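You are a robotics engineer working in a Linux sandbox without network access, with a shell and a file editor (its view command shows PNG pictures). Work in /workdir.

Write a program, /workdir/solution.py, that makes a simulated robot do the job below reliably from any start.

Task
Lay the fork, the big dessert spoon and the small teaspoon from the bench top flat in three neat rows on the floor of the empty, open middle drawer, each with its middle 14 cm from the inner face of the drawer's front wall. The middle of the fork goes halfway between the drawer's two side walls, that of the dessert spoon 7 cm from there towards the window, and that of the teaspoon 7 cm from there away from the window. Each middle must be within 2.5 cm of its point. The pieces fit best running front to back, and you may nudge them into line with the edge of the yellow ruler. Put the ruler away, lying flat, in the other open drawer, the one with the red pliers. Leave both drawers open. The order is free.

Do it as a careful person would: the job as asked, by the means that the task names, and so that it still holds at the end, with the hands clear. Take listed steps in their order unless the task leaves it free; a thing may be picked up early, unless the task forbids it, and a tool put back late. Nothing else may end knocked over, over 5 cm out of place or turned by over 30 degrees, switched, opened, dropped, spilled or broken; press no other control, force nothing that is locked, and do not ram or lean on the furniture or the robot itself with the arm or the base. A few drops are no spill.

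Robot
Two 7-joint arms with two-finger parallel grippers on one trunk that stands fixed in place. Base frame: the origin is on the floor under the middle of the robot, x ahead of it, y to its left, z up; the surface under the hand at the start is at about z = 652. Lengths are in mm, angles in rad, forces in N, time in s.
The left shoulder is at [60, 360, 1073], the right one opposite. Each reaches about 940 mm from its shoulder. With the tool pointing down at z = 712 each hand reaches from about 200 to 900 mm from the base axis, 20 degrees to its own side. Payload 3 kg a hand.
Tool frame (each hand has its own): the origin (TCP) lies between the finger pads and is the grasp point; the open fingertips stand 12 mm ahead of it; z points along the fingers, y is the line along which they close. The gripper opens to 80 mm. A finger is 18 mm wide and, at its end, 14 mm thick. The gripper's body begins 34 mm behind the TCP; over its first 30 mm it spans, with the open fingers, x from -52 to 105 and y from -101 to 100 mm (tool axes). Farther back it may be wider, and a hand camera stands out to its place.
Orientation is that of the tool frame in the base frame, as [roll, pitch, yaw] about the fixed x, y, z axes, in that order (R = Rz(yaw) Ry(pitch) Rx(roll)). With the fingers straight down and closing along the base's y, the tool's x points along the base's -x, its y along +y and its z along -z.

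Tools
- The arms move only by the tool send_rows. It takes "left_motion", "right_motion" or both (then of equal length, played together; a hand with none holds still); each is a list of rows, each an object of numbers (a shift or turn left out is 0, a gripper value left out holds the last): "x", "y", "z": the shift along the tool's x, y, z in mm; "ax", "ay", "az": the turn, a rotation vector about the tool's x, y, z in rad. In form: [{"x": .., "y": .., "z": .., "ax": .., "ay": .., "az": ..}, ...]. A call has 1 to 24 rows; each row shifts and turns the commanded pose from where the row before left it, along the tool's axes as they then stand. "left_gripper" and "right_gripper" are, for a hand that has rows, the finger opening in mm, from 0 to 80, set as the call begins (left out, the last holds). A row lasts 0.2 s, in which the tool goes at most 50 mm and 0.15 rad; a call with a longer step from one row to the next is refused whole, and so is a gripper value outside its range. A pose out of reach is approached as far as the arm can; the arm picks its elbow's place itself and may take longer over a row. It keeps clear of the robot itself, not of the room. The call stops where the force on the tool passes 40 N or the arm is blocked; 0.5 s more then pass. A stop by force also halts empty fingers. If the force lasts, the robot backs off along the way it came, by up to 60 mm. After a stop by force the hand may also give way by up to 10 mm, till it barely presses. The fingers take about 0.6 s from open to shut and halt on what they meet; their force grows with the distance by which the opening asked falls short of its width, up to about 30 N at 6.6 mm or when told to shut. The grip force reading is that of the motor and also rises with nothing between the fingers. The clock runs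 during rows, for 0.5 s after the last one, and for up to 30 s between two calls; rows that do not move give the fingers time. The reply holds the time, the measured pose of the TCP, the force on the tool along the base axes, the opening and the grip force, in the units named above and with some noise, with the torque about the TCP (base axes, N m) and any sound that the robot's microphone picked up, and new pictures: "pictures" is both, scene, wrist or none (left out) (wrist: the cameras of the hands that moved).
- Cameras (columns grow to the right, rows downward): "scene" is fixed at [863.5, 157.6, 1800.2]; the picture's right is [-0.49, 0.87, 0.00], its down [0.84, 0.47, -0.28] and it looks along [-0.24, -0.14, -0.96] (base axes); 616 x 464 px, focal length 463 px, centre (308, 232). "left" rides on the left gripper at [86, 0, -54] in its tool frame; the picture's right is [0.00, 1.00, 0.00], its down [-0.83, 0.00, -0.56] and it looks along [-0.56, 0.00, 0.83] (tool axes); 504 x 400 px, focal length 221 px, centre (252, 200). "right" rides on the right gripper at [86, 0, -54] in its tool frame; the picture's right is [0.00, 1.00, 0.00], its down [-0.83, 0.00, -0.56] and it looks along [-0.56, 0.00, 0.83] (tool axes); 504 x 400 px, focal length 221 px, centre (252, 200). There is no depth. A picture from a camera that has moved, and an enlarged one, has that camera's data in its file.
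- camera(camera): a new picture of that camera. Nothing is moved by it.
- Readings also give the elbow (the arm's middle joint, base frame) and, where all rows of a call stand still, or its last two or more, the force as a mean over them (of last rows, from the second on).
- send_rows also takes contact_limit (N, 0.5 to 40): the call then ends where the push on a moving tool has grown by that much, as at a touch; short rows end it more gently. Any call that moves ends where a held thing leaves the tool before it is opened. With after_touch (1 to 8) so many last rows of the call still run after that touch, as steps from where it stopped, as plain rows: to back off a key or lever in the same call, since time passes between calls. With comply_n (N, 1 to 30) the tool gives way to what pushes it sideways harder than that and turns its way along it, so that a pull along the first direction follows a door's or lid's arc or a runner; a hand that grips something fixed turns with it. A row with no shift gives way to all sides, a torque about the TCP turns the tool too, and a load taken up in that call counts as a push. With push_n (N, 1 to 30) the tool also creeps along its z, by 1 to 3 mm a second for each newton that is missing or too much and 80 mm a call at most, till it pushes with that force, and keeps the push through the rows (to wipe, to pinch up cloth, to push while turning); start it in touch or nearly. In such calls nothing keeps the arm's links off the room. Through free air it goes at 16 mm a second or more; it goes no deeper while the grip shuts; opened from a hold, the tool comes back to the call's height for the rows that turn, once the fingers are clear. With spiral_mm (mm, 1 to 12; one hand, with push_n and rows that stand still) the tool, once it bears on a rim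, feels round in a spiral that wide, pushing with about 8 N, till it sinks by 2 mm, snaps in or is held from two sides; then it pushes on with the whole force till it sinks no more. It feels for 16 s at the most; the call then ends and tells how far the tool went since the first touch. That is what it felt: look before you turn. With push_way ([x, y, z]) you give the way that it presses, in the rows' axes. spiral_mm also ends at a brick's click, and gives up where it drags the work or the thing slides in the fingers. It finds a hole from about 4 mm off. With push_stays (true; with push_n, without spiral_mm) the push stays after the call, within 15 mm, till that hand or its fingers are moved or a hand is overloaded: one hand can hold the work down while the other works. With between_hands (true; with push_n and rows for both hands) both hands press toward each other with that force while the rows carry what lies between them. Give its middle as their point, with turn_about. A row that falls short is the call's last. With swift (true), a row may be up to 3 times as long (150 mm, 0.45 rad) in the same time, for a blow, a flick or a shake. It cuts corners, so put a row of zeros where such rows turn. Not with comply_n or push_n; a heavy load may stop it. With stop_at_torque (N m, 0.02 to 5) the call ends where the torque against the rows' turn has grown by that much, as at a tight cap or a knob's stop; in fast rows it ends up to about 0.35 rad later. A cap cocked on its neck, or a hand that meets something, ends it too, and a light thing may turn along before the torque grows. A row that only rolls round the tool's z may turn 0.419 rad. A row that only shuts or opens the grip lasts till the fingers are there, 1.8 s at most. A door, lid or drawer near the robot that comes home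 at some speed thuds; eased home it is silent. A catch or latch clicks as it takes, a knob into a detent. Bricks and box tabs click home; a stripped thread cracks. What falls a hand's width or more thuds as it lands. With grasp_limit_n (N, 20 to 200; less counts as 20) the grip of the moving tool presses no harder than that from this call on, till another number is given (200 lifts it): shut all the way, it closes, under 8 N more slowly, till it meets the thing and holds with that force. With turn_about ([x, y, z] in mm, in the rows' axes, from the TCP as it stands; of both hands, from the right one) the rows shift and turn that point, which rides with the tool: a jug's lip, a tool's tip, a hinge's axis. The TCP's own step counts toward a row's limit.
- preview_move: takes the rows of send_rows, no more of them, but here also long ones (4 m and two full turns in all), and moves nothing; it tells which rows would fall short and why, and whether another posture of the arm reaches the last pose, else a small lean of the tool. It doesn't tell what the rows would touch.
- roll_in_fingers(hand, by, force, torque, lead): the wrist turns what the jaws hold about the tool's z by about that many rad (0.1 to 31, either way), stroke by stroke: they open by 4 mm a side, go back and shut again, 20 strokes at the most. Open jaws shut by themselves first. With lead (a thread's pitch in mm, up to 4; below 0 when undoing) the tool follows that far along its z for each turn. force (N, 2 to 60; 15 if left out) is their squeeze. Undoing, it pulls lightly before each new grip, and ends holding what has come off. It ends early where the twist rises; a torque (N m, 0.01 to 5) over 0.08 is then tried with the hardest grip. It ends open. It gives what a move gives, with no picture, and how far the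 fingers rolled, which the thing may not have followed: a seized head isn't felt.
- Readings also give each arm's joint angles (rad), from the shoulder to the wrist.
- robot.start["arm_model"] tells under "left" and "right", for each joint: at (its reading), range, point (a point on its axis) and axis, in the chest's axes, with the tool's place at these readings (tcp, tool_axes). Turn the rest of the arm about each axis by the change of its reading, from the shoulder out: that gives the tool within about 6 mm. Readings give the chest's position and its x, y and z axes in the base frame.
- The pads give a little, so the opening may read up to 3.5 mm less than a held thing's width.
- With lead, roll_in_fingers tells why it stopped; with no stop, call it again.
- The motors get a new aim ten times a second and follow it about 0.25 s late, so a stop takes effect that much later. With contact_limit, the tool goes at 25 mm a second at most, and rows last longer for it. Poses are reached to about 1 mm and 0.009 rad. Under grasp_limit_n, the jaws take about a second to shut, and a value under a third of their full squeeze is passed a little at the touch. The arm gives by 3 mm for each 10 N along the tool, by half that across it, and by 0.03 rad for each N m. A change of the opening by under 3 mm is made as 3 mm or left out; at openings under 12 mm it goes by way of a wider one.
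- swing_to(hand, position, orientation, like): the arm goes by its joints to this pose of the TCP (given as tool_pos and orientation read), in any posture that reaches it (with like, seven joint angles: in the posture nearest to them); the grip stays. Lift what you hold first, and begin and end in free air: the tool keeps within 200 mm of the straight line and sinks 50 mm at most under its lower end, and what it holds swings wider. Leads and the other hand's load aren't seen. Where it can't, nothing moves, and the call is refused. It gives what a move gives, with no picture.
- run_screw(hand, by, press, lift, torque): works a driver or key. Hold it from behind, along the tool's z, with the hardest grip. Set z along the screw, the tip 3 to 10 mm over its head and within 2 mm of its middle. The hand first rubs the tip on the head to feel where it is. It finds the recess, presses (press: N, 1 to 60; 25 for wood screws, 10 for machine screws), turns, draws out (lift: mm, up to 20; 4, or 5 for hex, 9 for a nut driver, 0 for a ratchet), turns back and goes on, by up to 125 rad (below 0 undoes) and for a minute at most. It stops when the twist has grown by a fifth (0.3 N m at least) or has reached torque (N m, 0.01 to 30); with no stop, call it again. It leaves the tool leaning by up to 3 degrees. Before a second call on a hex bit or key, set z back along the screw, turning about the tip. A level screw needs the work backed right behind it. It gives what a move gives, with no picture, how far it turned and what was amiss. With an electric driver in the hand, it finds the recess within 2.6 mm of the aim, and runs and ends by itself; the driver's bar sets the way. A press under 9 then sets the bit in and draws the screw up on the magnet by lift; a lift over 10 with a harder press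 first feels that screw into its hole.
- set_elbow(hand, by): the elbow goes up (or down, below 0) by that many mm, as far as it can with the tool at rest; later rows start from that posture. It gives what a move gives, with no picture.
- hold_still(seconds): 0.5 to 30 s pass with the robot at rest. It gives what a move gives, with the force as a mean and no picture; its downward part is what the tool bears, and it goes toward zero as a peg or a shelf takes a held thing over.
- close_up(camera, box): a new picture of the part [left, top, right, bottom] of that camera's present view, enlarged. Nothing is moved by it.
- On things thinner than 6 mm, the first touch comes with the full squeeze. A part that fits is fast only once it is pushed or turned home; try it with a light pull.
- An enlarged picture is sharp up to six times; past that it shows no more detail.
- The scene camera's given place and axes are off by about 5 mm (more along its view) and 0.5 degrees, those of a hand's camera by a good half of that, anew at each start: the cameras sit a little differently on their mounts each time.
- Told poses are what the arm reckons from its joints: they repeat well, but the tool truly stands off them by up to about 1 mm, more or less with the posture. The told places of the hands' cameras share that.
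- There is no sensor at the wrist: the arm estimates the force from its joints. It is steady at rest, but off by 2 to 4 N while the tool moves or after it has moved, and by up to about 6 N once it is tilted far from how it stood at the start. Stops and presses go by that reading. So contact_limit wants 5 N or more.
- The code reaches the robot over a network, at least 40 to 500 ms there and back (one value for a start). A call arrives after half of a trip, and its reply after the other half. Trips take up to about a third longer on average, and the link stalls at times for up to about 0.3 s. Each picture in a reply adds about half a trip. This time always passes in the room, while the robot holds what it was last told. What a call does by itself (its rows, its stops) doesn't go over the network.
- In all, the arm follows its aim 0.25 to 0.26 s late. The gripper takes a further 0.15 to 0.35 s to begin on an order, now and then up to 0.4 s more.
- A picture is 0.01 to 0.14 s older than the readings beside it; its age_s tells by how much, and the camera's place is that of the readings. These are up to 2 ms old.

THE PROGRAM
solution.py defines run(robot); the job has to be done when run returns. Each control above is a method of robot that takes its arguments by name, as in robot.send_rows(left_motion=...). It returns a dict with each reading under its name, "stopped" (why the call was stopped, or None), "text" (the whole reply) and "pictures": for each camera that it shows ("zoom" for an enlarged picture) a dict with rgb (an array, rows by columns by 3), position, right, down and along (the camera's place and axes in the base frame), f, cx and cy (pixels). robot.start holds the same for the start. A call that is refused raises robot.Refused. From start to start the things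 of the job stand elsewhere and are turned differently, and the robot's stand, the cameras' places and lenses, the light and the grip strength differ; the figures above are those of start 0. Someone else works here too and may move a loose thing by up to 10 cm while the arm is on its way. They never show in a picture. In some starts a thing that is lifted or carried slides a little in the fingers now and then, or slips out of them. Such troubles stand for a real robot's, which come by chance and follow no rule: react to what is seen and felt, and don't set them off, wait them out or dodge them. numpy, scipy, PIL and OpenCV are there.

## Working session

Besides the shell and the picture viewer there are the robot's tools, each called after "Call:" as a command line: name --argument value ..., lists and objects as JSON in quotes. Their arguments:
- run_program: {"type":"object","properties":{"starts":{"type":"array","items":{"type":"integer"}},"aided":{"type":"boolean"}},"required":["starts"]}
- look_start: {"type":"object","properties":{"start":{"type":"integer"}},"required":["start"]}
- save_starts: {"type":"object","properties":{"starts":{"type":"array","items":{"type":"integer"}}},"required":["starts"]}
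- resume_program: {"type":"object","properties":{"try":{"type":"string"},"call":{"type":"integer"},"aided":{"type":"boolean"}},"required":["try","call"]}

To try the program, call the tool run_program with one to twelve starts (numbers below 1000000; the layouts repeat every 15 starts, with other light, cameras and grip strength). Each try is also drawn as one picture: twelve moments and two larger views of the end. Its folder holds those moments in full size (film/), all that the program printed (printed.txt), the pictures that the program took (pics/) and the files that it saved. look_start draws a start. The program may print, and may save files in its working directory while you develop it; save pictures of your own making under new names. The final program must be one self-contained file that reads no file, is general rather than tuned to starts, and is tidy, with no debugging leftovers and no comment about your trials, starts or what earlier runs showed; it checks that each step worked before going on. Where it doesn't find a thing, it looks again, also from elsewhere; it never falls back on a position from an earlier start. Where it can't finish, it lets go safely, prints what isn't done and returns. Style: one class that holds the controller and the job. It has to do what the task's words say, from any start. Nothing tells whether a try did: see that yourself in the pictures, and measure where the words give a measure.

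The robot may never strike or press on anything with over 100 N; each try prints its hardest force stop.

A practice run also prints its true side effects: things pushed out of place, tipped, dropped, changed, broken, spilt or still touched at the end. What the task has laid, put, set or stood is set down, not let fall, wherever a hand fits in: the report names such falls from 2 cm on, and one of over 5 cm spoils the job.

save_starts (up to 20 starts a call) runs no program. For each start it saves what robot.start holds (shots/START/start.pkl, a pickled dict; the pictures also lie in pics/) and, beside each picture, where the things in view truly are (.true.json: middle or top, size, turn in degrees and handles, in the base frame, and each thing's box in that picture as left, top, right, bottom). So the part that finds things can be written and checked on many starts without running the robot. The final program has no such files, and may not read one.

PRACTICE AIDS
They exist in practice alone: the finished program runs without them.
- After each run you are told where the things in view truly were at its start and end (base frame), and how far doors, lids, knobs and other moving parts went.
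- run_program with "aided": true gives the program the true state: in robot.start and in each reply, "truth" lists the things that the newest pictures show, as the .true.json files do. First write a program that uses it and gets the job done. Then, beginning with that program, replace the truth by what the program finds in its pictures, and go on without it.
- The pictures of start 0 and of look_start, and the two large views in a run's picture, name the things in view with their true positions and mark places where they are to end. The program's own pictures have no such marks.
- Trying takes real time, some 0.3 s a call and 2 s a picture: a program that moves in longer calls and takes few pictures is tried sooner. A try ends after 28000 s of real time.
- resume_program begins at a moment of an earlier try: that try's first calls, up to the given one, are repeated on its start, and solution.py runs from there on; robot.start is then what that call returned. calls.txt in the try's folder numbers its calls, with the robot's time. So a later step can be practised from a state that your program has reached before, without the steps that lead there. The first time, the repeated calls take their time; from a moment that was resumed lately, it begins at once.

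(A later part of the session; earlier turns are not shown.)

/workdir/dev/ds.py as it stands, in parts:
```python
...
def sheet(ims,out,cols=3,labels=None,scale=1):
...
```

```bash
cd /workdir && python - <<'E'
import cv2,sys
sys.path.insert(0,'dev')
from ds import sheet
L=[(49,'013_left'),(49,'048_left'),(49,'062_left'),(56,'013_left'),(56,'027_left'),(56,'061_left'),(59,'059_left'),(59,'081_zoom'),(59,'101_zoom')]
sheet([cv2.imread(f'runs/031_start{i}/pics/{n}.png')[...,::-1] for i,n in L],'/tmp/s.png',3,[f'{i} {n}' for i,n in L])
E
for i in 49 56 59; do echo == $i; awk '{printf "%s:%s%s ", $1,$2,($4=="send_rows"?"":"*")}' runs/031_start$i/calls.txt | cut -c1-900; echo; done
```

```text
== 49
1:1.9 2:2.3* 3:4.2 4:4.6* 5:7.2 6:7.6* 7:9.4 8:9.7* 9:14.1 10:15.9 11:16.3* 12:20.8 13:21.1* 14:23.2 15:25.2 16:27.9 17:29.9 18:31.4 19:32.9 20:35.9 21:38.0 22:40.4 23:41.5 24:43.3 25:44.5 26:46.6 27:46.9* 28:51.4 29:51.7* 30:54.0 31:56.0 32:58.7 33:60.5 34:62.1 35:63.6 36:65.0 37:66.9 38:67.2* 39:71.3 40:71.6* 41:73.9 42:76.0 43:78.7 44:80.5 45:82.0 46:83.5 47:84.8 48:86.9 49:87.2* 50:91.5 51:91.8* 52:93.9 53:96.1 54:98.8 55:100.7 56:102.1 57:103.6 58:106.6 59:108.8 60:111.4 61:112.4 62:114.1 63:115.5 64:117.3 65:117.6* 66:122.0 67:122.4* 68:124.5 69:126.6 70:129.2 71:131.2 72:132.7 73:134.4 74:137.5 75:139.6 76:142.2 77:143.2 78:144.8 79:146.1 80:148.2 81:148.5* 82:151.6 83:154.6 84:155.0* 85:158.2 86:158.5* 87:160.4 88:162.5 89:165.1 90:167.5 91:168.6 92:171.8 93:172.8 94:174.7 95:176.1 96:177.9 97:178.3* 98:181.5 99:181.8* 100:183.7 101:186.4 102:188.4 103:190.2 104:191.9 105:196.1 1

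== 56
1:1.4 2:1.6* 3:2.9 4:3.0* 5:4.5 6:4.6* 7:6.2 8:6.3* 9:9.8 10:11.4 11:11.6* 12:15.5 13:15.7* 14:17.4 15:19.3 16:21.8 17:23.4 18:24.7 19:25.9 20:27.0 21:28.5 22:28.7* 23:32.7 24:32.8* 25:34.7 26:36.5 27:39.1 28:40.7 29:41.9 30:43.8 31:47.4 32:49.2 33:51.5 34:52.3 35:54.0 36:55.0 37:56.9 38:57.0* 39:61.2 40:61.3* 41:63.1 42:65.0 43:67.4 44:69.2 45:70.5 46:71.7 47:72.8 48:74.4 49:74.5* 50:78.3 51:78.4* 52:80.1 53:82.0 54:84.2 55:85.8 56:87.1 57:88.5 58:91.3 59:93.2 60:95.5 61:96.4 62:97.8 63:98.8 64:100.7 65:100.8* 66:104.6 67:104.7* 68:106.4 69:108.3 70:110.6 71:112.5 72:113.7 73:115.5 74:118.3 75:120.2 76:122.4 77:123.3 78:124.9 79:126.0 80:128.0 81:128.1* 82:130.8 83:132.9 84:133.0* 85:137.3 86:137.4* 87:139.1 88:140.9 89:143.6 90:145.8 91:146.6 92:150.5 93:151.3 94:153.0 95:154.0 96:155.7 97:155.8* 98:158.7 99:158.8* 100:160.4 101:162.9 102:164.7 103:166.8 104:168.4 105:172.4 106:175.3 1

== 59
1:1.6 2:1.6* 3:2.9 4:3.0* 5:4.6 6:4.7* 7:6.9 8:7.0* 9:11.1 10:12.7 11:12.8* 12:17.6 13:17.6* 14:19.4 15:21.2 16:23.7 17:25.3 18:26.5 19:27.5 20:30.3 21:32.1 22:34.2 23:35.0 24:36.6 25:37.6 26:39.4 27:39.4* 28:43.7 29:43.8* 30:45.5 31:47.2 32:49.7 33:51.3 34:52.5 35:53.7 36:56.5 37:58.3 38:60.5 39:61.3 40:62.9 41:63.9 42:65.7 43:65.8* 44:69.7 45:69.8* 46:70.9 47:72.4 48:72.4* 49:75.8 50:75.8* 51:77.4 52:79.2 53:81.3 54:82.8 55:84.6 56:85.8 57:87.4 58:90.2 59:92.0 60:94.3 61:95.0 62:96.6 63:97.6 64:99.4 65:99.5* 66:103.0 67:106.5 68:106.5* 69:108.3 70:110.1 71:112.8 72:114.4 73:115.6 74:117.7 75:119.5 76:121.9 77:122.7 78:124.1 79:125.1 80:126.9 81:127.0* 82:129.5 83:131.5 84:131.6* 85:137.0 86:137.0* 87:138.5 88:140.3 89:142.8 90:144.3 91:145.1 92:149.0 93:149.8 94:151.3 95:152.3 96:153.9 97:154.0* 98:156.8 99:156.9* 100:158.4 101:160.7 102:162.5 103:164.1 104:165.5 105:169.4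 106:172.2 10
```

View /tmp/s.png

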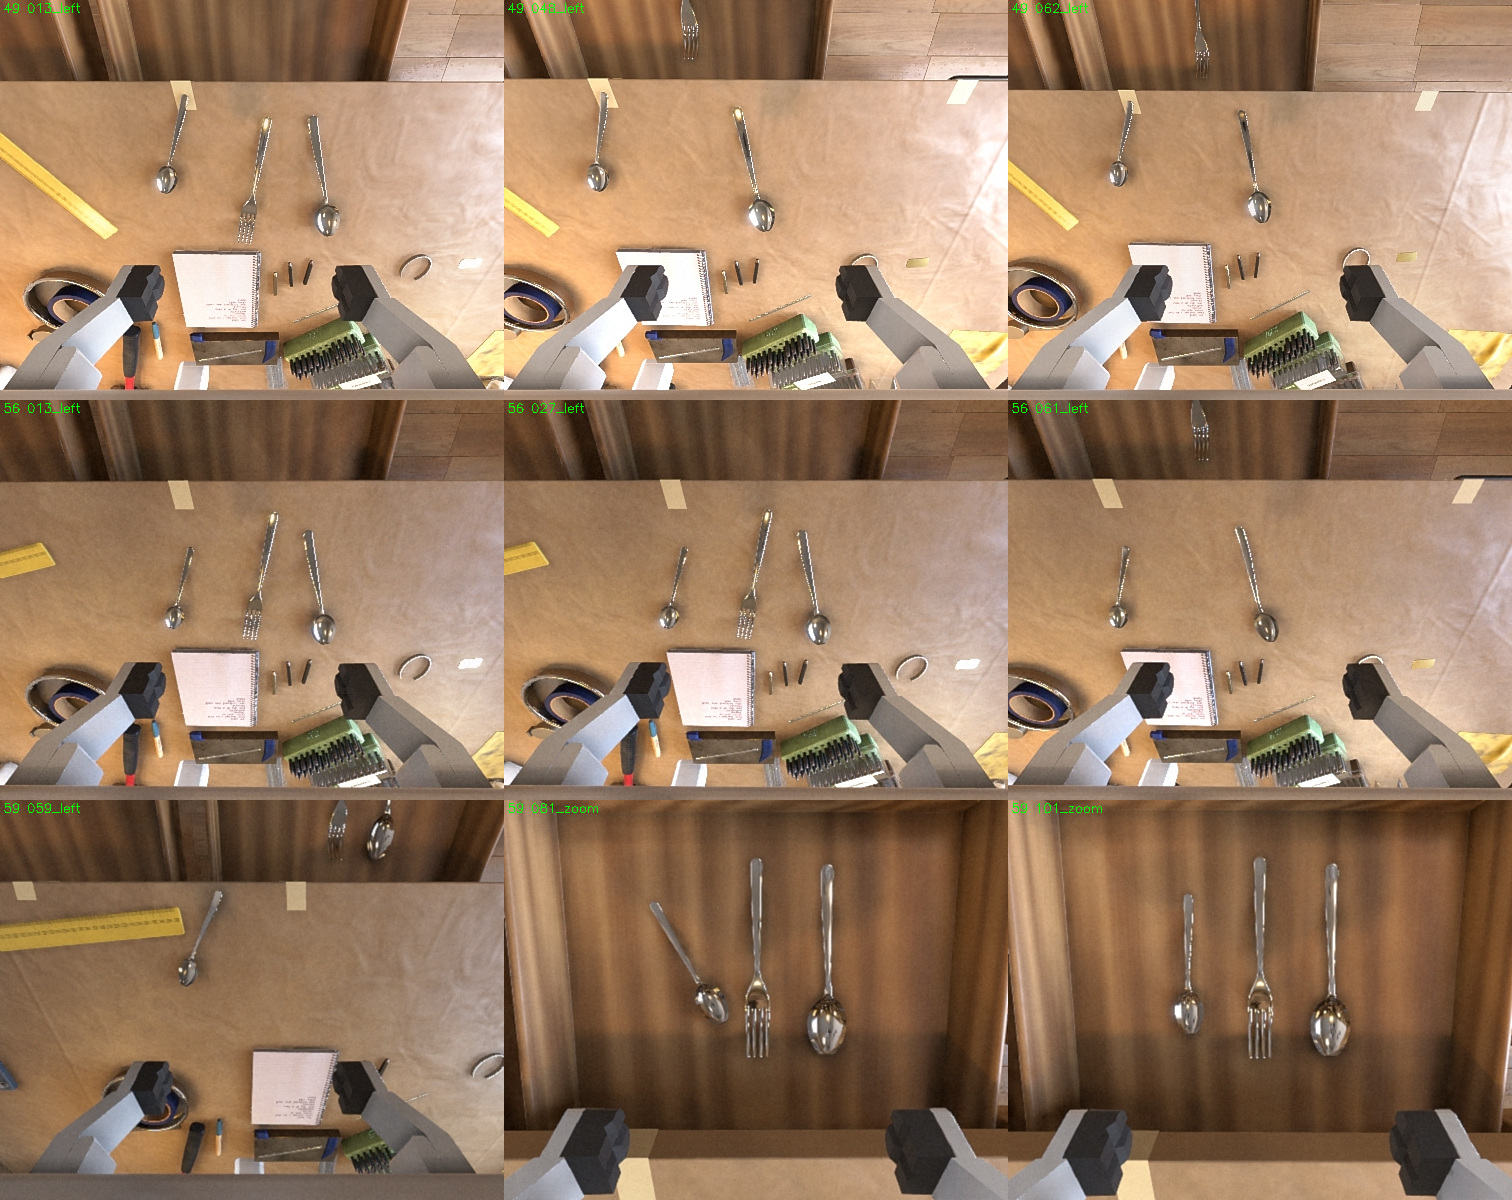

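Call:
run_program --starts '[60,61,62,1005,2011,3017,4024,5031,6038,7044,8051,9058]'

```text
start 60: the program ran to its end; ended at 177 s after 100 calls; force stops 0; side effects: none; picture: runs/032_start60/film.png
truly, at the start (base frame, mm): fork middle [774.0, 236.0, 811.0], turned -10.0 degrees; silverware drawer inside top [540.0, 250.0, 652.0], turned -90.0 degrees; dessert spoon middle [800.0, 347.0, 809.0], turned 15.0 degrees; teaspoon middle [792.0, 143.0, 807.0], turned -20.0 degrees; ruler middle [806.0, -168.0, 801.0], turned -104.0 degrees; tool drawer inside top [540.0, -215.0, 652.0], turned -90.0 degrees; pliers middle [437.0, -122.0, 660.0], turned -86.0 degrees; silverware drawer middle [525.0, 250.0, 674.0], slid to 330.0 (shut 0.0, open 330.0); tool drawer middle [525.0, -215.0, 674.0], slid to 330.0 (shut 0.0, open 330.0)
truly, at the end (base frame, mm): fork middle [527.0, 248.0, 663.0], turned 0.0 degrees; silverware drawer inside top [540.0, 250.0, 652.0], turned -90.0 degrees; dessert spoon middle [523.0, 318.0, 661.0], turned 0.0 degrees; teaspoon middle [523.0, 178.0, 659.0], turned 0.0 degrees; ruler middle [517.0, -219.0, 653.0], turned 90.0 degrees; tool drawer inside top [540.0, -215.0, 652.0], turned -90.0 degrees; wall lamp switch middle [520.0, -555.0, 1125.0], turned to 25.0 degrees (shut -25.0, open 25.0); tool drawer middle [525.0, -215.0, 674.0], slid to 330.0 (shut 0.0, open 330.0); silverware drawer middle [525.0, 250.0, 674.0], slid to 330.0 (shut 0.0, open 330.0); pliers middle [437.0, -122.0, 660.0], turned -86.0 degrees; punch pin middle [900.0, -410.0, 873.0], slid to 0.0 (shut 0.0, open 16.0)
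truly, parts that move: silverware drawer slides from 0 (shut) to 330 (open) mm: 330 at the start, 330 to 330 on the way, 330 at the end; tool drawer slides from 0 (shut) to 330 (open) mm: 330 at the start, 330 to 330 on the way, 330 at the end; wall lamp switch turns from -25 (shut) to 25 (open) degrees: 25 at the start, 25 to 25 on the way, 25 at the end; silver blank length turns from 0 (shut) to 75 (open) degrees: 0 at the start, 0 to 0 on the way, 0 at the end; silver blank length turns from 0 (shut) to 75 (open) degrees: 0 at the start, 0 to 0 on the way, 0 at the end; silver blank length turns from 0 (shut) to 75 (open) degrees: 0 at the start, 0 to 0 on the way, 0 at the end; silver blank length turns from 0 (shut) to 75 (open) degrees: 0 at the start, 0 to 0 on the way, 0 at the end; punch pin slides from 0 (shut) to 16 (open) mm: 0 at the start, 0 to 0 on the way, 0 at the end

start 61: the program ran to its end; ended at 203 s after 119 calls; force stops 0; side effects: none; picture: runs/032_start61/film.png
truly, at the start (base frame, mm): fork middle [783.0, 161.0, 811.0], turned -10.0 degrees; silverware drawer inside top [540.0, 200.0, 652.0], turned -90.0 degrees; dessert spoon middle [800.0, 280.0, 809.0], turned 15.0 degrees; teaspoon middle [790.0, 60.0, 807.0], turned -20.0 degrees; ruler middle [798.0, -165.0, 801.0], turned -130.0 degrees; tool drawer inside top [540.0, -265.0, 652.0], turned -90.0 degrees; silverware drawer middle [525.0, 200.0, 674.0], slid to 330.0 (shut 0.0, open 330.0); tool drawer middle [525.0, -265.0, 674.0], slid to 330.0 (shut 0.0, open 330.0); punch lever middle [925.0, -460.0, 1048.0], turned to -0.0 degrees (shut 0.0, open 80.0); punch pin middle [900.0, -460.0, 873.0], slid to 0.0 (shut 0.0, open 16.0); pliers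 middle [437.0, -171.0, 660.0], turned -86.0 degrees
truly, at the end (base frame, mm): fork middle [526.0, 196.0, 663.0], turned 0.0 degrees; silverware drawer inside top [540.0, 200.0, 652.0], turned -90.0 degrees; dessert spoon middle [524.0, 267.0, 661.0], turned -1.0 degrees; teaspoon middle [522.0, 126.0, 659.0], turned 0.0 degrees; ruler middle [520.0, -265.0, 653.0], turned -91.0 degrees; tool drawer inside top [540.0, -265.0, 652.0], turned -90.0 degrees; wall lamp switch middle [520.0, -605.0, 1125.0], turned to 25.0 degrees (shut -25.0, open 25.0); tool drawer middle [525.0, -265.0, 674.0], slid to 330.0 (shut 0.0, open 330.0); silverware drawer middle [525.0, 200.0, 674.0], slid to 330.0 (shut 0.0, open 330.0); pliers middle [437.0, -171.0, 660.0], turned -86.0 degrees; punch pin middle [900.0, -460.0, 873.0], slid to 0.0 (shut 0.0, open 16.0); punch lever middle [925.0, -460.0, 1048.0], turned to -0.0 degrees (shut 0.0, open 80.0)
truly, parts that move: silverware drawer slides from 0 (shut) to 330 (open) mm: 330 at the start, 330 to 330 on the way, 330 at the end; tool drawer slides from 0 (shut) to 330 (open) mm: 330 at the start, 330 to 330 on the way, 330 at the end; punch lever turns from 0 (shut) to 80 (open) degrees: -0 at the start, -0 to -0 on the way, -0 at the end; punch pin slides from 0 (shut) to 16 (open) mm: 0 at the start, 0 to 0 on the way, 0 at the end; wall lamp switch turns from -25 (shut) to 25 (open) degrees: 25 at the start, 25 to 25 on the way, 25 at the end; silver blank length turns from 0 (shut) to 75 (open) degrees: 0 at the start, 0 to 0 on the way, 0 at the end

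start 62: the program ran to its end; ended at 19 s after 16 calls; force stops 0; side effects: none; picture: runs/032_start62/film.png
truly, at the start (base frame, mm): fork middle [780.0, 180.0, 811.0], turned -10.0 degrees; silverware drawer inside top [540.0, 200.0, 652.0], turned -90.0 degrees; dessert spoon middle [799.0, 270.0, 809.0], turned 15.0 degrees; teaspoon middle [780.0, 70.0, 807.0], turned -20.0 degrees; ruler middle [756.0, -223.0, 801.0], turned 74.0 degrees; tool drawer inside top [540.0, -265.0, 652.0], turned -90.0 degrees; tool drawer middle [525.0, -265.0, 674.0], slid to 330.0 (shut 0.0, open 330.0); pliers middle [437.0, -172.0, 660.0], turned -86.0 degrees; silverware drawer middle [525.0, 200.0, 674.0], slid to 330.0 (shut 0.0, open 330.0)
truly, at the end (base frame, mm): fork middle [780.0, 180.0, 811.0], turned -10.0 degrees; silverware drawer inside top [540.0, 200.0, 652.0], turned -90.0 degrees; dessert spoon middle [799.0, 270.0, 809.0], turned 15.0 degrees; teaspoon middle [780.0, 70.0, 807.0], turned -20.0 degrees; ruler middle [756.0, -223.0, 801.0], turned 74.0 degrees; tool drawer inside top [540.0, -265.0, 652.0], turned -90.0 degrees; wall lamp switch middle [520.0, -605.0, 1125.0], turned to 25.0 degrees (shut -25.0, open 25.0); tool drawer middle [525.0, -265.0, 674.0], slid to 330.0 (shut 0.0, open 330.0); silverware drawer middle [525.0, 200.0, 674.0], slid to 330.0 (shut 0.0, open 330.0)
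truly, parts that move: tool drawer slides from 0 (shut) to 330 (open) mm: 330 at the start, 330 to 330 on the way, 330 at the end; silverware drawer slides from 0 (shut) to 330 (open) mm: 330 at the start, 330 to 330 on the way, 330 at the end; wall lamp switch turns from -25 (shut) to 25 (open) degrees: 25 at the start, 25 to 25 on the way, 25 at the end; punch pin slides from 0 (shut) to 16 (open) mm: 0 at the start, 0 to 0 on the way, 0 at the end; punch lever turns from 0 (shut) to 80 (open) degrees: -0 at the start, -0 to -0 on the way, -0 at the end
Nothing is done: the two open drawers, one of them with the pliers, were not found.

start 1005: the program ran to its end; ended at 175 s after 105 calls; force stops 0; side effects: none; picture: runs/032_start1005/film.png
truly, at the start (base frame, mm): fork middle [774.0, 236.0, 811.0], turned -10.0 degrees; silverware drawer inside top [540.0, 250.0, 652.0], turned -90.0 degrees; dessert spoon middle [800.0, 347.0, 809.0], turned 15.0 degrees; teaspoon middle [792.0, 143.0, 807.0], turned -20.0 degrees; ruler middle [806.0, -168.0, 801.0], turned -104.0 degrees; tool drawer inside top [540.0, -215.0, 652.0], turned -90.0 degrees; tool drawer middle [525.0, -215.0, 674.0], slid to 330.0 (shut 0.0, open 330.0); punch lever middle [925.0, -410.0, 1048.0], turned to -0.0 degrees (shut 0.0, open 80.0); silverware drawer middle [525.0, 250.0, 674.0], slid to 330.0 (shut 0.0, open 330.0); pliers middle [437.0, -122.0, 660.0], turned -86.0 degrees
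truly, at the end (base frame, mm): fork middle [527.0, 245.0, 663.0], turned 0.0 degrees; silverware drawer inside top [540.0, 250.0, 652.0], turned -90.0 degrees; dessert spoon middle [523.0, 316.0, 661.0], turned 0.0 degrees; teaspoon middle [524.0, 176.0, 659.0], turned 0.0 degrees; ruler middle [519.0, -223.0, 653.0], turned 90.0 degrees; tool drawer inside top [540.0, -215.0, 652.0], turned -90.0 degrees; tool drawer middle [525.0, -215.0, 674.0], slid to 330.0 (shut 0.0, open 330.0); silverware drawer middle [525.0, 250.0, 674.0], slid to 330.0 (shut 0.0, open 330.0); pliers middle [437.0, -122.0, 660.0], turned -86.0 degrees; punch pin middle [900.0, -410.0, 873.0], slid to 0.0 (shut 0.0, open 16.0); punch lever middle [925.0, -410.0, 1048.0], turned to -0.0 degrees (shut 0.0, open 80.0)
truly, parts that move: tool drawer slides from 0 (shut) to 330 (open) mm: 330 at the start, 330 to 330 on the way, 330 at the end; punch lever turns from 0 (shut) to 80 (open) degrees: -0 at the start, -0 to -0 on the way, -0 at the end; silverware drawer slides from 0 (shut) to 330 (open) mm: 330 at the start, 330 to 330 on the way, 330 at the end; silver blank length turns from 0 (shut) to 75 (open) degrees: 0 at the start, 0 to 0 on the way, 0 at the end; silver blank length turns from 0 (shut) to 75 (open) degrees: 0 at the start, 0 to 0 on the way, 0 at the end; silver blank length turns from 0 (shut) to 75 (open) degrees: 0 at the start, 0 to 0 on the way, 0 at the end; silver blank length turns from 0 (shut) to 75 (open) degrees: 0 at the start, 0 to 0 on the way, 0 at the end; punch pin slides from 0 (shut) to 16 (open) mm: 0 at the start, 0 to 0 on the way, 0 at the end

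start 2011: the program ran to its end; ended at 228 s after 139 calls; force stops 0; side effects: none; picture: runs/032_start2011/film.png
truly, at the start (base frame, mm): fork middle [783.0, 161.0, 811.0], turned -10.0 degrees; silverware drawer inside top [540.0, 200.0, 652.0], turned -90.0 degrees; dessert spoon middle [800.0, 280.0, 809.0], turned 15.0 degrees; teaspoon middle [790.0, 60.0, 807.0], turned -20.0 degrees; ruler middle [798.0, -165.0, 801.0], turned -130.0 degrees; tool drawer inside top [540.0, -265.0, 652.0], turned -90.0 degrees; tool drawer middle [525.0, -265.0, 674.0], slid to 330.0 (shut 0.0, open 330.0); pliers middle [437.0, -172.0, 660.0], turned -86.0 degrees; silverware drawer middle [525.0, 200.0, 674.0], slid to 330.0 (shut 0.0, open 330.0)
truly, at the end (base frame, mm): fork middle [525.0, 196.0, 663.0], turned 0.0 degrees; silverware drawer inside top [540.0, 200.0, 652.0], turned -90.0 degrees; dessert spoon middle [522.0, 267.0, 661.0], turned 0.0 degrees; teaspoon middle [523.0, 126.0, 659.0], turned 0.0 degrees; ruler middle [521.0, -269.0, 653.0], turned 90.0 degrees; tool drawer inside top [540.0, -265.0, 652.0], turned -90.0 degrees; tool drawer middle [525.0, -265.0, 674.0], slid to 330.0 (shut 0.0, open 330.0); silverware drawer middle [525.0, 200.0, 674.0], slid to 330.0 (shut 0.0, open 330.0); pliers middle [437.0, -172.0, 660.0], turned -86.0 degrees; punch pin middle [900.0, -460.0, 873.0], slid to 0.0 (shut 0.0, open 16.0); punch lever middle [925.0, -460.0, 1048.0], turned to -0.0 degrees (shut 0.0, open 80.0)
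truly, parts that move: tool drawer slides from 0 (shut) to 330 (open) mm: 330 at the start, 330 to 330 on the way, 330 at the end; silverware drawer slides from 0 (shut) to 330 (open) mm: 330 at the start, 330 to 330 on the way, 330 at the end; punch pin slides from 0 (shut) to 16 (open) mm: 0 at the start, 0 to 0 on the way, 0 at the end; punch lever turns from 0 (shut) to 80 (open) degrees: -0 at the start, -0 to -0 on the way, -0 at the end; silver blank length turns from 0 (shut) to 75 (open) degrees: 0 at the start, 0 to 0 on the way, 0 at the end; silver blank length turns from 0 (shut) to 75 (open) degrees: 0 at the start, 0 to 0 on the way, 0 at the end; silver blank length turns from 0 (shut) to 75 (open) degrees: 0 at the start, 0 to 0 on the way, 0 at the end; silver blank length turns from 0 (shut) to 75 (open) degrees: 0 at the start, 0 to 0 on the way, 0 at the end

start 3017: the program ran to its end; ended at 167 s after 100 calls; force stops 0; side effects: none; picture: runs/032_start3017/film.png
truly, at the start (base frame, mm): fork middle [780.0, 180.0, 811.0], turned -10.0 degrees; silverware drawer inside top [540.0, 200.0, 652.0], turned -90.0 degrees; dessert spoon middle [799.0, 270.0, 809.0], turned 15.0 degrees; teaspoon middle [780.0, 70.0, 807.0], turned -20.0 degrees; ruler middle [756.0, -223.0, 801.0], turned 74.0 degrees; tool drawer inside top [540.0, -265.0, 652.0], turned -90.0 degrees; tool drawer middle [525.0, -265.0, 674.0], slid to 330.0 (shut 0.0, open 330.0); pliers middle [437.0, -171.0, 660.0], turned -86.0 degrees; silverware drawer middle [525.0, 200.0, 674.0], slid to 330.0 (shut 0.0, open 330.0)
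truly, at the end (base frame, mm): fork middle [523.0, 196.0, 663.0], turned 0.0 degrees; silverware drawer inside top [540.0, 200.0, 652.0], turned -90.0 degrees; dessert spoon middle [522.0, 266.0, 661.0], turned 0.0 degrees; teaspoon middle [523.0, 126.0, 659.0], turned 0.0 degrees; ruler middle [524.0, -265.0, 653.0], turned -90.0 degrees; tool drawer inside top [540.0, -265.0, 652.0], turned -90.0 degrees; tool drawer middle [525.0, -265.0, 674.0], slid to 330.0 (shut 0.0, open 330.0); silverware drawer middle [525.0, 200.0, 674.0], slid to 330.0 (shut 0.0, open 330.0); pliers middle [437.0, -171.0, 660.0], turned -86.0 degrees; punch pin middle [900.0, -460.0, 873.0], slid to 0.0 (shut 0.0, open 16.0); punch lever middle [925.0, -460.0, 1048.0], turned to -0.0 degrees (shut 0.0, open 80.0)
truly, parts that move: tool drawer slides from 0 (shut) to 330 (open) mm: 330 at the start, 330 to 330 on the way, 330 at the end; silverware drawer slides from 0 (shut) to 330 (open) mm: 330 at the start, 330 to 330 on the way, 330 at the end; silver blank length turns from 0 (shut) to 75 (open) degrees: 0 at the start, 0 to 0 on the way, 0 at the end; silver blank length turns from 0 (shut) to 75 (open) degrees: 0 at the start, 0 to 0 on the way, 0 at the end; silver blank length turns from 0 (shut) to 75 (open) degrees: 0 at the start, 0 to 0 on the way, 0 at the end; silver blank length turns from 0 (shut) to 75 (open) degrees: 0 at the start, 0 to 0 on the way, 0 at the end; punch lever turns from 0 (shut) to 80 (open) degrees: -0 at the start, -0 to -0 on the way, -0 at the end; punch pin slides from 0 (shut) to 16 (open) mm: 0 at the start, 0 to 0 on the way, 0 at the end

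start 4024: the program ran to its end; ended at 271 s after 132 calls; force stops 0; side effects: none; picture: runs/032_start4024/film.png
truly, at the start (base frame, mm): fork middle [786.0, 202.0, 811.0], turned -10.0 degrees; silverware drawer inside top [540.0, 200.0, 652.0], turned -90.0 degrees; dessert spoon middle [780.0, 300.0, 809.0], turned 15.0 degrees; teaspoon middle [730.0, 93.0, 807.0], turned -20.0 degrees; ruler middle [750.0, -127.0, 801.0], turned -145.0 degrees; tool drawer inside top [540.0, -265.0, 652.0], turned -90.0 degrees; tool drawer middle [525.0, -265.0, 674.0], slid to 330.0 (shut 0.0, open 330.0); silverware drawer middle [525.0, 200.0, 674.0], slid to 330.0 (shut 0.0, open 330.0); pliers middle [437.0, -172.0, 660.0], turned -86.0 degrees; punch lever middle [925.0, -460.0, 1048.0], turned to -0.0 degrees (shut 0.0, open 80.0)
truly, at the end (base frame, mm): fork middle [523.0, 201.0, 663.0], turned 0.0 degrees; silverware drawer inside top [540.0, 200.0, 652.0], turned -90.0 degrees; dessert spoon middle [524.0, 272.0, 661.0], turned 1.0 degrees; teaspoon middle [520.0, 130.0, 659.0], turned 0.0 degrees; ruler middle [518.0, -265.0, 653.0], turned -90.0 degrees; tool drawer inside top [540.0, -265.0, 652.0], turned -90.0 degrees; tool drawer middle [525.0, -265.0, 674.0], slid to 330.0 (shut 0.0, open 330.0); silverware drawer middle [525.0, 200.0, 674.0], slid to 330.0 (shut 0.0, open 330.0); pliers middle [437.0, -172.0, 660.0], turned -86.0 degrees; punch pin middle [900.0, -460.0, 873.0], slid to 0.0 (shut 0.0, open 16.0); punch lever middle [925.0, -460.0, 1048.0], turned to -0.0 degrees (shut 0.0, open 80.0)
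truly, parts that move: tool drawer slides from 0 (shut) to 330 (open) mm: 330 at the start, 330 to 330 on the way, 330 at the end; silverware drawer slides from 0 (shut) to 330 (open) mm: 330 at the start, 330 to 330 on the way, 330 at the end; punch lever turns from 0 (shut) to 80 (open) degrees: -0 at the start, -0 to -0 on the way, -0 at the end; punch pin slides from 0 (shut) to 16 (open) mm: 0 at the start, 0 to 0 on the way, 0 at the end

start 5031: the program ran to its end; ended at 175 s after 96 calls; force stops 0; side effects: none; picture: runs/032_start5031/film.png
truly, at the start (base frame, mm): fork middle [761.0, 176.0, 811.0], turned -10.0 degrees; silverware drawer inside top [540.0, 200.0, 652.0], turned -90.0 degrees; dessert spoon middle [802.0, 282.0, 809.0], turned 15.0 degrees; teaspoon middle [753.0, 95.0, 807.0], turned -20.0 degrees; ruler middle [708.0, -231.0, 801.0], turned -90.0 degrees; tool drawer inside top [540.0, -265.0, 652.0], turned -90.0 degrees; tool drawer middle [525.0, -265.0, 674.0], slid to 330.0 (shut 0.0, open 330.0); pliers middle [437.0, -172.0, 660.0], turned -86.0 degrees; silverware drawer middle [525.0, 200.0, 674.0], slid to 330.0 (shut 0.0, open 330.0)
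truly, at the end (base frame, mm): fork middle [525.0, 194.0, 663.0], turned 0.0 degrees; silverware drawer inside top [540.0, 200.0, 652.0], turned -90.0 degrees; dessert spoon middle [521.0, 264.0, 661.0], turned 0.0 degrees; teaspoon middle [521.0, 125.0, 659.0], turned 0.0 degrees; ruler middle [520.0, -263.0, 653.0], turned -90.0 degrees; tool drawer inside top [540.0, -265.0, 652.0], turned -90.0 degrees; tool drawer middle [525.0, -265.0, 674.0], slid to 330.0 (shut 0.0, open 330.0); silverware drawer middle [525.0, 200.0, 674.0], slid to 330.0 (shut 0.0, open 330.0); pliers middle [437.0, -172.0, 660.0], turned -86.0 degrees; punch pin middle [900.0, -460.0, 873.0], slid to 0.0 (shut 0.0, open 16.0); punch lever middle [925.0, -460.0, 1048.0], turned to -0.0 degrees (shut 0.0, open 80.0)
truly, parts that move: tool drawer slides from 0 (shut) to 330 (open) mm: 330 at the start, 330 to 330 on the way, 330 at the end; silverware drawer slides from 0 (shut) to 330 (open) mm: 330 at the start, 330 to 330 on the way, 330 at the end; silver blank length turns from 0 (shut) to 75 (open) degrees: 0 at the start, 0 to 0 on the way, 0 at the end; punch lever turns from 0 (shut) to 80 (open) degrees: -0 at the start, -0 to -0 on the way, -0 at the end; punch pin slides from 0 (shut) to 16 (open) mm: 0 at the start, 0 to 0 on the way, 0 at the end

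start 6038: the program ran to its end; ended at 171 s after 105 calls; force stops 0; side effects: none; picture: runs/032_start6038/film.png
truly, at the start (base frame, mm): fork middle [716.0, 184.0, 811.0], turned -10.0 degrees; silverware drawer inside top [490.0, 200.0, 652.0], turned -90.0 degrees; dessert spoon middle [713.0, 315.0, 809.0], turned 15.0 degrees; teaspoon middle [697.0, 93.0, 807.0], turned -20.0 degrees; ruler middle [704.0, -140.0, 801.0], turned -113.0 degrees; tool drawer inside top [490.0, -265.0, 652.0], turned -90.0 degrees; silverware drawer middle [475.0, 200.0, 674.0], slid to 330.0 (shut 0.0, open 330.0); small letter stamp middle [915.0, 303.0, 803.0], turned -96.0 degrees; punch lever middle [875.0, -460.0, 1048.0], turned to -0.0 degrees (shut 0.0, open 80.0)
truly, at the end (base frame, mm): fork middle [473.0, 199.0, 663.0], turned 0.0 degrees; silverware drawer inside top [490.0, 200.0, 652.0], turned -90.0 degrees; dessert spoon middle [471.0, 270.0, 661.0], turned 0.0 degrees; teaspoon middle [471.0, 130.0, 659.0], turned 0.0 degrees; ruler middle [469.0, -264.0, 653.0], turned -90.0 degrees; tool drawer inside top [490.0, -265.0, 652.0], turned -90.0 degrees; tool drawer middle [475.0, -265.0, 674.0], slid to 330.0 (shut 0.0, open 330.0); silverware drawer middle [475.0, 200.0, 674.0], slid to 330.0 (shut 0.0, open 330.0); pliers middle [387.0, -172.0, 660.0], turned -86.0 degrees; punch pin middle [850.0, -460.0, 873.0], slid to 0.0 (shut 0.0, open 16.0); punch lever middle [875.0, -460.0, 1048.0], turned to -0.0 degrees (shut 0.0, open 80.0)
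truly, parts that move: silverware drawer slides from 0 (shut) to 330 (open) mm: 330 at the start, 330 to 330 on the way, 330 at the end; punch lever turns from 0 (shut) to 80 (open) degrees: -0 at the start, -0 to -0 on the way, -0 at the end; tool drawer slides from 0 (shut) to 330 (open) mm: 330 at the start, 330 to 330 on the way, 330 at the end; punch pin slides from 0 (shut) to 16 (open) mm: 0 at the start, 0 to 0 on the way, 0 at the end; silver blank length turns from 0 (shut) to 75 (open) degrees: 0 at the start, 0 to 0 on the way, 0 at the end; silver blank length turns from 0 (shut) to 75 (open) degrees: 0 at the start, 0 to 0 on the way, 0 at the end; silver blank length turns from 0 (shut) to 75 (open) degrees: 0 at the start, 0 to 0 on the way, 0 at the end; stock drawer slides from 0 (shut) to 330 (open) mm: 0 at the start, 0 to 0 on the way, 0 at the end

start 7044: the program ran to its end; ended at 155 s after 95 calls; force stops 0; side effects: none; picture: runs/032_start7044/film.png
truly, at the start (base frame, mm): fork middle [738.0, 140.0, 811.0], turned -10.0 degrees; silverware drawer inside top [490.0, 150.0, 652.0], turned -90.0 degrees; dessert spoon middle [759.0, 263.0, 809.0], turned 15.0 degrees; teaspoon middle [699.0, 26.0, 807.0], turned -20.0 degrees; ruler middle [705.0, -179.0, 801.0], turned -60.0 degrees; tool drawer inside top [490.0, -315.0, 652.0], turned -90.0 degrees; punch lever middle [875.0, -510.0, 1048.0], turned to -0.0 degrees (shut 0.0, open 80.0); silverware drawer middle [475.0, 150.0, 674.0], slid to 330.0 (shut 0.0, open 330.0); punch pin middle [850.0, -510.0, 873.0], slid to 0.0 (shut 0.0, open 16.0); finished cuff bracelet middle [902.0, 450.0, 803.0], turned -10.0 degrees; blue masking tape roll middle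 [994.0, -192.0, 816.0], turned -90.0 degrees; steel dish middle [989.0, -201.0, 814.0], turned -90.0 degrees; small letter stamp middle [915.0, 253.0, 803.0], turned -96.0 degrees
truly, at the end (base frame, mm): fork middle [479.0, 148.0, 663.0], turned 0.0 degrees; silverware drawer inside top [490.0, 150.0, 652.0], turned -90.0 degrees; dessert spoon middle [473.0, 218.0, 661.0], turned 1.0 degrees; teaspoon middle [475.0, 79.0, 659.0], turned 0.0 degrees; ruler middle [470.0, -321.0, 653.0], turned -90.0 degrees; tool drawer inside top [490.0, -315.0, 652.0], turned -90.0 degrees; tool drawer middle [475.0, -315.0, 674.0], slid to 330.0 (shut 0.0, open 330.0); silverware drawer middle [475.0, 150.0, 674.0], slid to 330.0 (shut 0.0, open 330.0); pliers middle [387.0, -222.0, 660.0], turned -86.0 degrees; punch pin middle [850.0, -510.0, 873.0], slid to 0.0 (shut 0.0, open 16.0); punch lever middle [875.0, -510.0, 1048.0], turned to -0.0 degrees (shut 0.0, open 80.0)
truly, parts that move: punch lever turns from 0 (shut) to 80 (open) degrees: -0 at the start, -0 to -0 on the way, -0 at the end; silverware drawer slides from 0 (shut) to 330 (open) mm: 330 at the start, 330 to 330 on the way, 330 at the end; punch pin slides from 0 (shut) to 16 (open) mm: 0 at the start, 0 to 0 on the way, 0 at the end; tool drawer slides from 0 (shut) to 330 (open) mm: 330 at the start, 330 to 330 on the way, 330 at the end; silver blank length turns from 0 (shut) to 75 (open) degrees: 0 at the start, 0 to 0 on the way, 0 at the end; stock drawer slides from 0 (shut) to 330 (open) mm: 0 at the start, 0 to 0 on the way, 0 at the end

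start 8051: the program ran to its end; ended at 159 s after 96 calls; force stops 0; side effects: none; picture: runs/032_start8051/film.png
truly, at the start (base frame, mm): fork middle [781.0, 214.0, 811.0], turned -10.0 degrees; silverware drawer inside top [540.0, 200.0, 652.0], turned -90.0 degrees; dessert spoon middle [799.0, 300.0, 809.0], turned 15.0 degrees; teaspoon middle [796.0, 95.0, 807.0], turned -20.0 degrees; ruler middle [774.0, -236.0, 801.0], turned 103.0 degrees; tool drawer inside top [540.0, -265.0, 652.0], turned -90.0 degrees; tool drawer middle [525.0, -265.0, 674.0], slid to 330.0 (shut 0.0, open 330.0); silverware drawer middle [525.0, 200.0, 674.0], slid to 330.0 (shut 0.0, open 330.0); pliers middle [437.0, -172.0, 660.0], turned -86.0 degrees; steel dish middle [1039.0, -151.0, 814.0], turned -90.0 degrees; blue masking tape roll middle [1044.0, -142.0, 816.0], turned -90.0 degrees
truly, at the end (base frame, mm): fork middle [524.0, 196.0, 663.0], turned 0.0 degrees; silverware drawer inside top [540.0, 200.0, 652.0], turned -90.0 degrees; dessert spoon middle [520.0, 266.0, 661.0], turned 0.0 degrees; teaspoon middle [518.0, 126.0, 659.0], turned 0.0 degrees; ruler middle [517.0, -262.0, 653.0], turned -90.0 degrees; tool drawer inside top [540.0, -265.0, 652.0], turned -90.0 degrees; tool drawer middle [525.0, -265.0, 674.0], slid to 330.0 (shut 0.0, open 330.0); silverware drawer middle [525.0, 200.0, 674.0], slid to 330.0 (shut 0.0, open 330.0); pliers middle [437.0, -172.0, 660.0], turned -86.0 degrees; punch pin middle [900.0, -460.0, 873.0], slid to 0.0 (shut 0.0, open 16.0); punch lever middle [925.0, -460.0, 1048.0], turned to -0.0 degrees (shut 0.0, open 80.0)
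truly, parts that move: tool drawer slides from 0 (shut) to 330 (open) mm: 330 at the start, 330 to 330 on the way, 330 at the end; silverware drawer slides from 0 (shut) to 330 (open) mm: 330 at the start, 330 to 330 on the way, 330 at the end; punch lever turns from 0 (shut) to 80 (open) degrees: -0 at the start, -0 to -0 on the way, -0 at the end; punch pin slides from 0 (shut) to 16 (open) mm: 0 at the start, 0 to 0 on the way, 0 at the end

start 9058: the program ran to its end; ended at 154 s after 96 calls; force stops 0; side effects: none; picture: runs/032_start9058/film.png
truly, at the start (base frame, mm): fork middle [787.0, 251.0, 811.0], turned -10.0 degrees; silverware drawer inside top [540.0, 250.0, 652.0], turned -90.0 degrees; dessert spoon middle [787.0, 368.0, 809.0], turned 15.0 degrees; teaspoon middle [786.0, 158.0, 807.0], turned -20.0 degrees; ruler middle [812.0, -158.0, 801.0], turned 137.0 degrees; tool drawer inside top [540.0, -215.0, 652.0], turned -90.0 degrees; silverware drawer middle [525.0, 250.0, 674.0], slid to 330.0 (shut 0.0, open 330.0); small letter stamp middle [965.0, 353.0, 803.0], turned -96.0 degrees; small letter stamp middle [970.0, 321.0, 803.0], turned -82.0 degrees; pliers middle [437.0, -121.0, 660.0], turned -86.0 degrees
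truly, at the end (base frame, mm): fork middle [525.0, 248.0, 663.0], turned 0.0 degrees; silverware drawer inside top [540.0, 250.0, 652.0], turned -90.0 degrees; dessert spoon middle [521.0, 318.0, 661.0], turned 0.0 degrees; teaspoon middle [520.0, 178.0, 659.0], turned 0.0 degrees; ruler middle [520.0, -214.0, 653.0], turned 90.0 degrees; tool drawer inside top [540.0, -215.0, 652.0], turned -90.0 degrees; tool drawer middle [525.0, -215.0, 674.0], slid to 330.0 (shut 0.0, open 330.0); silverware drawer middle [525.0, 250.0, 674.0], slid to 330.0 (shut 0.0, open 330.0); pliers middle [437.0, -121.0, 660.0], turned -86.0 degrees; punch pin middle [900.0, -410.0, 873.0], slid to 0.0 (shut 0.0, open 16.0); punch lever middle [925.0, -410.0, 1048.0], turned to -0.0 degrees (shut 0.0, open 80.0)
truly, parts that move: silverware drawer slides from 0 (shut) to 330 (open) mm: 330 at the start, 330 to 330 on the way, 330 at the end; tool drawer slides from 0 (shut) to 330 (open) mm: 330 at the start, 330 to 330 on the way, 330 at the end; punch lever turns from 0 (shut) to 80 (open) degrees: -0 at the start, -0 to -0 on the way, -0 at the end; silver blank length turns from 0 (shut) to 75 (open) degrees: 0 at the start, 0 to 0 on the way, 0 at the end; silver blank length turns from 0 (shut) to 75 (open) degrees: 0 at the start, 0 to 0 on the way, 0 at the end; silver blank length turns from 0 (shut) to 75 (open) degrees: 0 at the start, 0 to 0 on the way, 0 at the end; silver blank length turns from 0 (shut) to 75 (open) degrees: 0 at the start, 0 to 0 on the way, 0 at the end; punch pin slides from 0 (shut) to 16 (open) mm: 0 at the start, 0 to 0 on the way, 0 at the end
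```

```bash
cd /workdir && ls runs/032_start62/pics | tr '\n' ' '; python - <<'E'
import cv2,sys,glob
sys.path.insert(0,'dev')
from ds import sheet
fs=sorted(glob.glob('runs/032_start62/pics/*.png'))[3:]
sheet([cv2.imread(f)[...,::-1] for f in fs],'/tmp/s.png',4,[f[-14:] for f in fs],scale=0.8)
E
cat dev/tf.py | head -50
```

```text
000_left.json 000_left.png 000_right.json 000_right.png 000_scene.json 000_scene.png 002_right.json 002_right.png 004_left.json 004_left.png 007_right.json 007_right.png 009_left.json 009_left.png 012_right.json 012_right.png 014_left.json 014_left.png 016_right.json 016_right.png 019_left.json 019_left.png import sys,glob,os
exec(open('vis.py').read())
from ds import *
def marks(view,logs,pose):
    pts=to_base(pose,grid(np.arange(-130,131,0.5),np.arange(-13,13.1,1.0),[3])).reshape(-1,27,3)
    g=sample(logs,project(view,pts))
    prof=np.median(g.reshape(-1,1,27)[:520].reshape(13,40,27).mean(1)-g[:520].reshape(13,-1).mean(1)[:,None],axis=0)
    return prof
rows=[];ims=[]
for run in sorted(os.path.basename(os.path.dirname(p)) for p in glob.glob('../runs/0[12]*/data.pkl')):
    if run<'013': continue
    D=load(run)
    for k,d in enumerate(D):
        t=d['truth'].get('ruler')
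        if d['cam']!='right' or d['shift'] is None or not t or 'ruler' not in d['seen'] or t['tilt'] not in(0,180): continue
        tcp=d['pose']['right'][0]
        if t['centre'][2]>700 or tcp[2]<850: continue
        v=make_view(d['pic'],*d['pose']['right'],d['shift'])
        pose=np.array([*t['centre'][:2],652,np.radians(t['yaw'])])
        pose=refine([layer(v,'yellow',1.8)],MODELS['ruler'][0],pose[None],(4,1.5,0,0.02),(2,1,1))
        pose=refine([layer(v,'yellow',0)],MODELS['ruler'][0],pose,(4,1.5,0,0.02),(1,.5,.5,.25,.25))[0]
        logs=np.log(d['pic']['rgb'].astype(np.float32)+12)[...,:2].mean(2)
        p=marks(v,logs,pose)
        print(run,k,t['tilt'],round(v.f),'ptp %.3f'%np.ptp(p),'ptp11 %.3f'%np.ptp(p[2:-2]),(p[::2]*100).round().astype(int))
```

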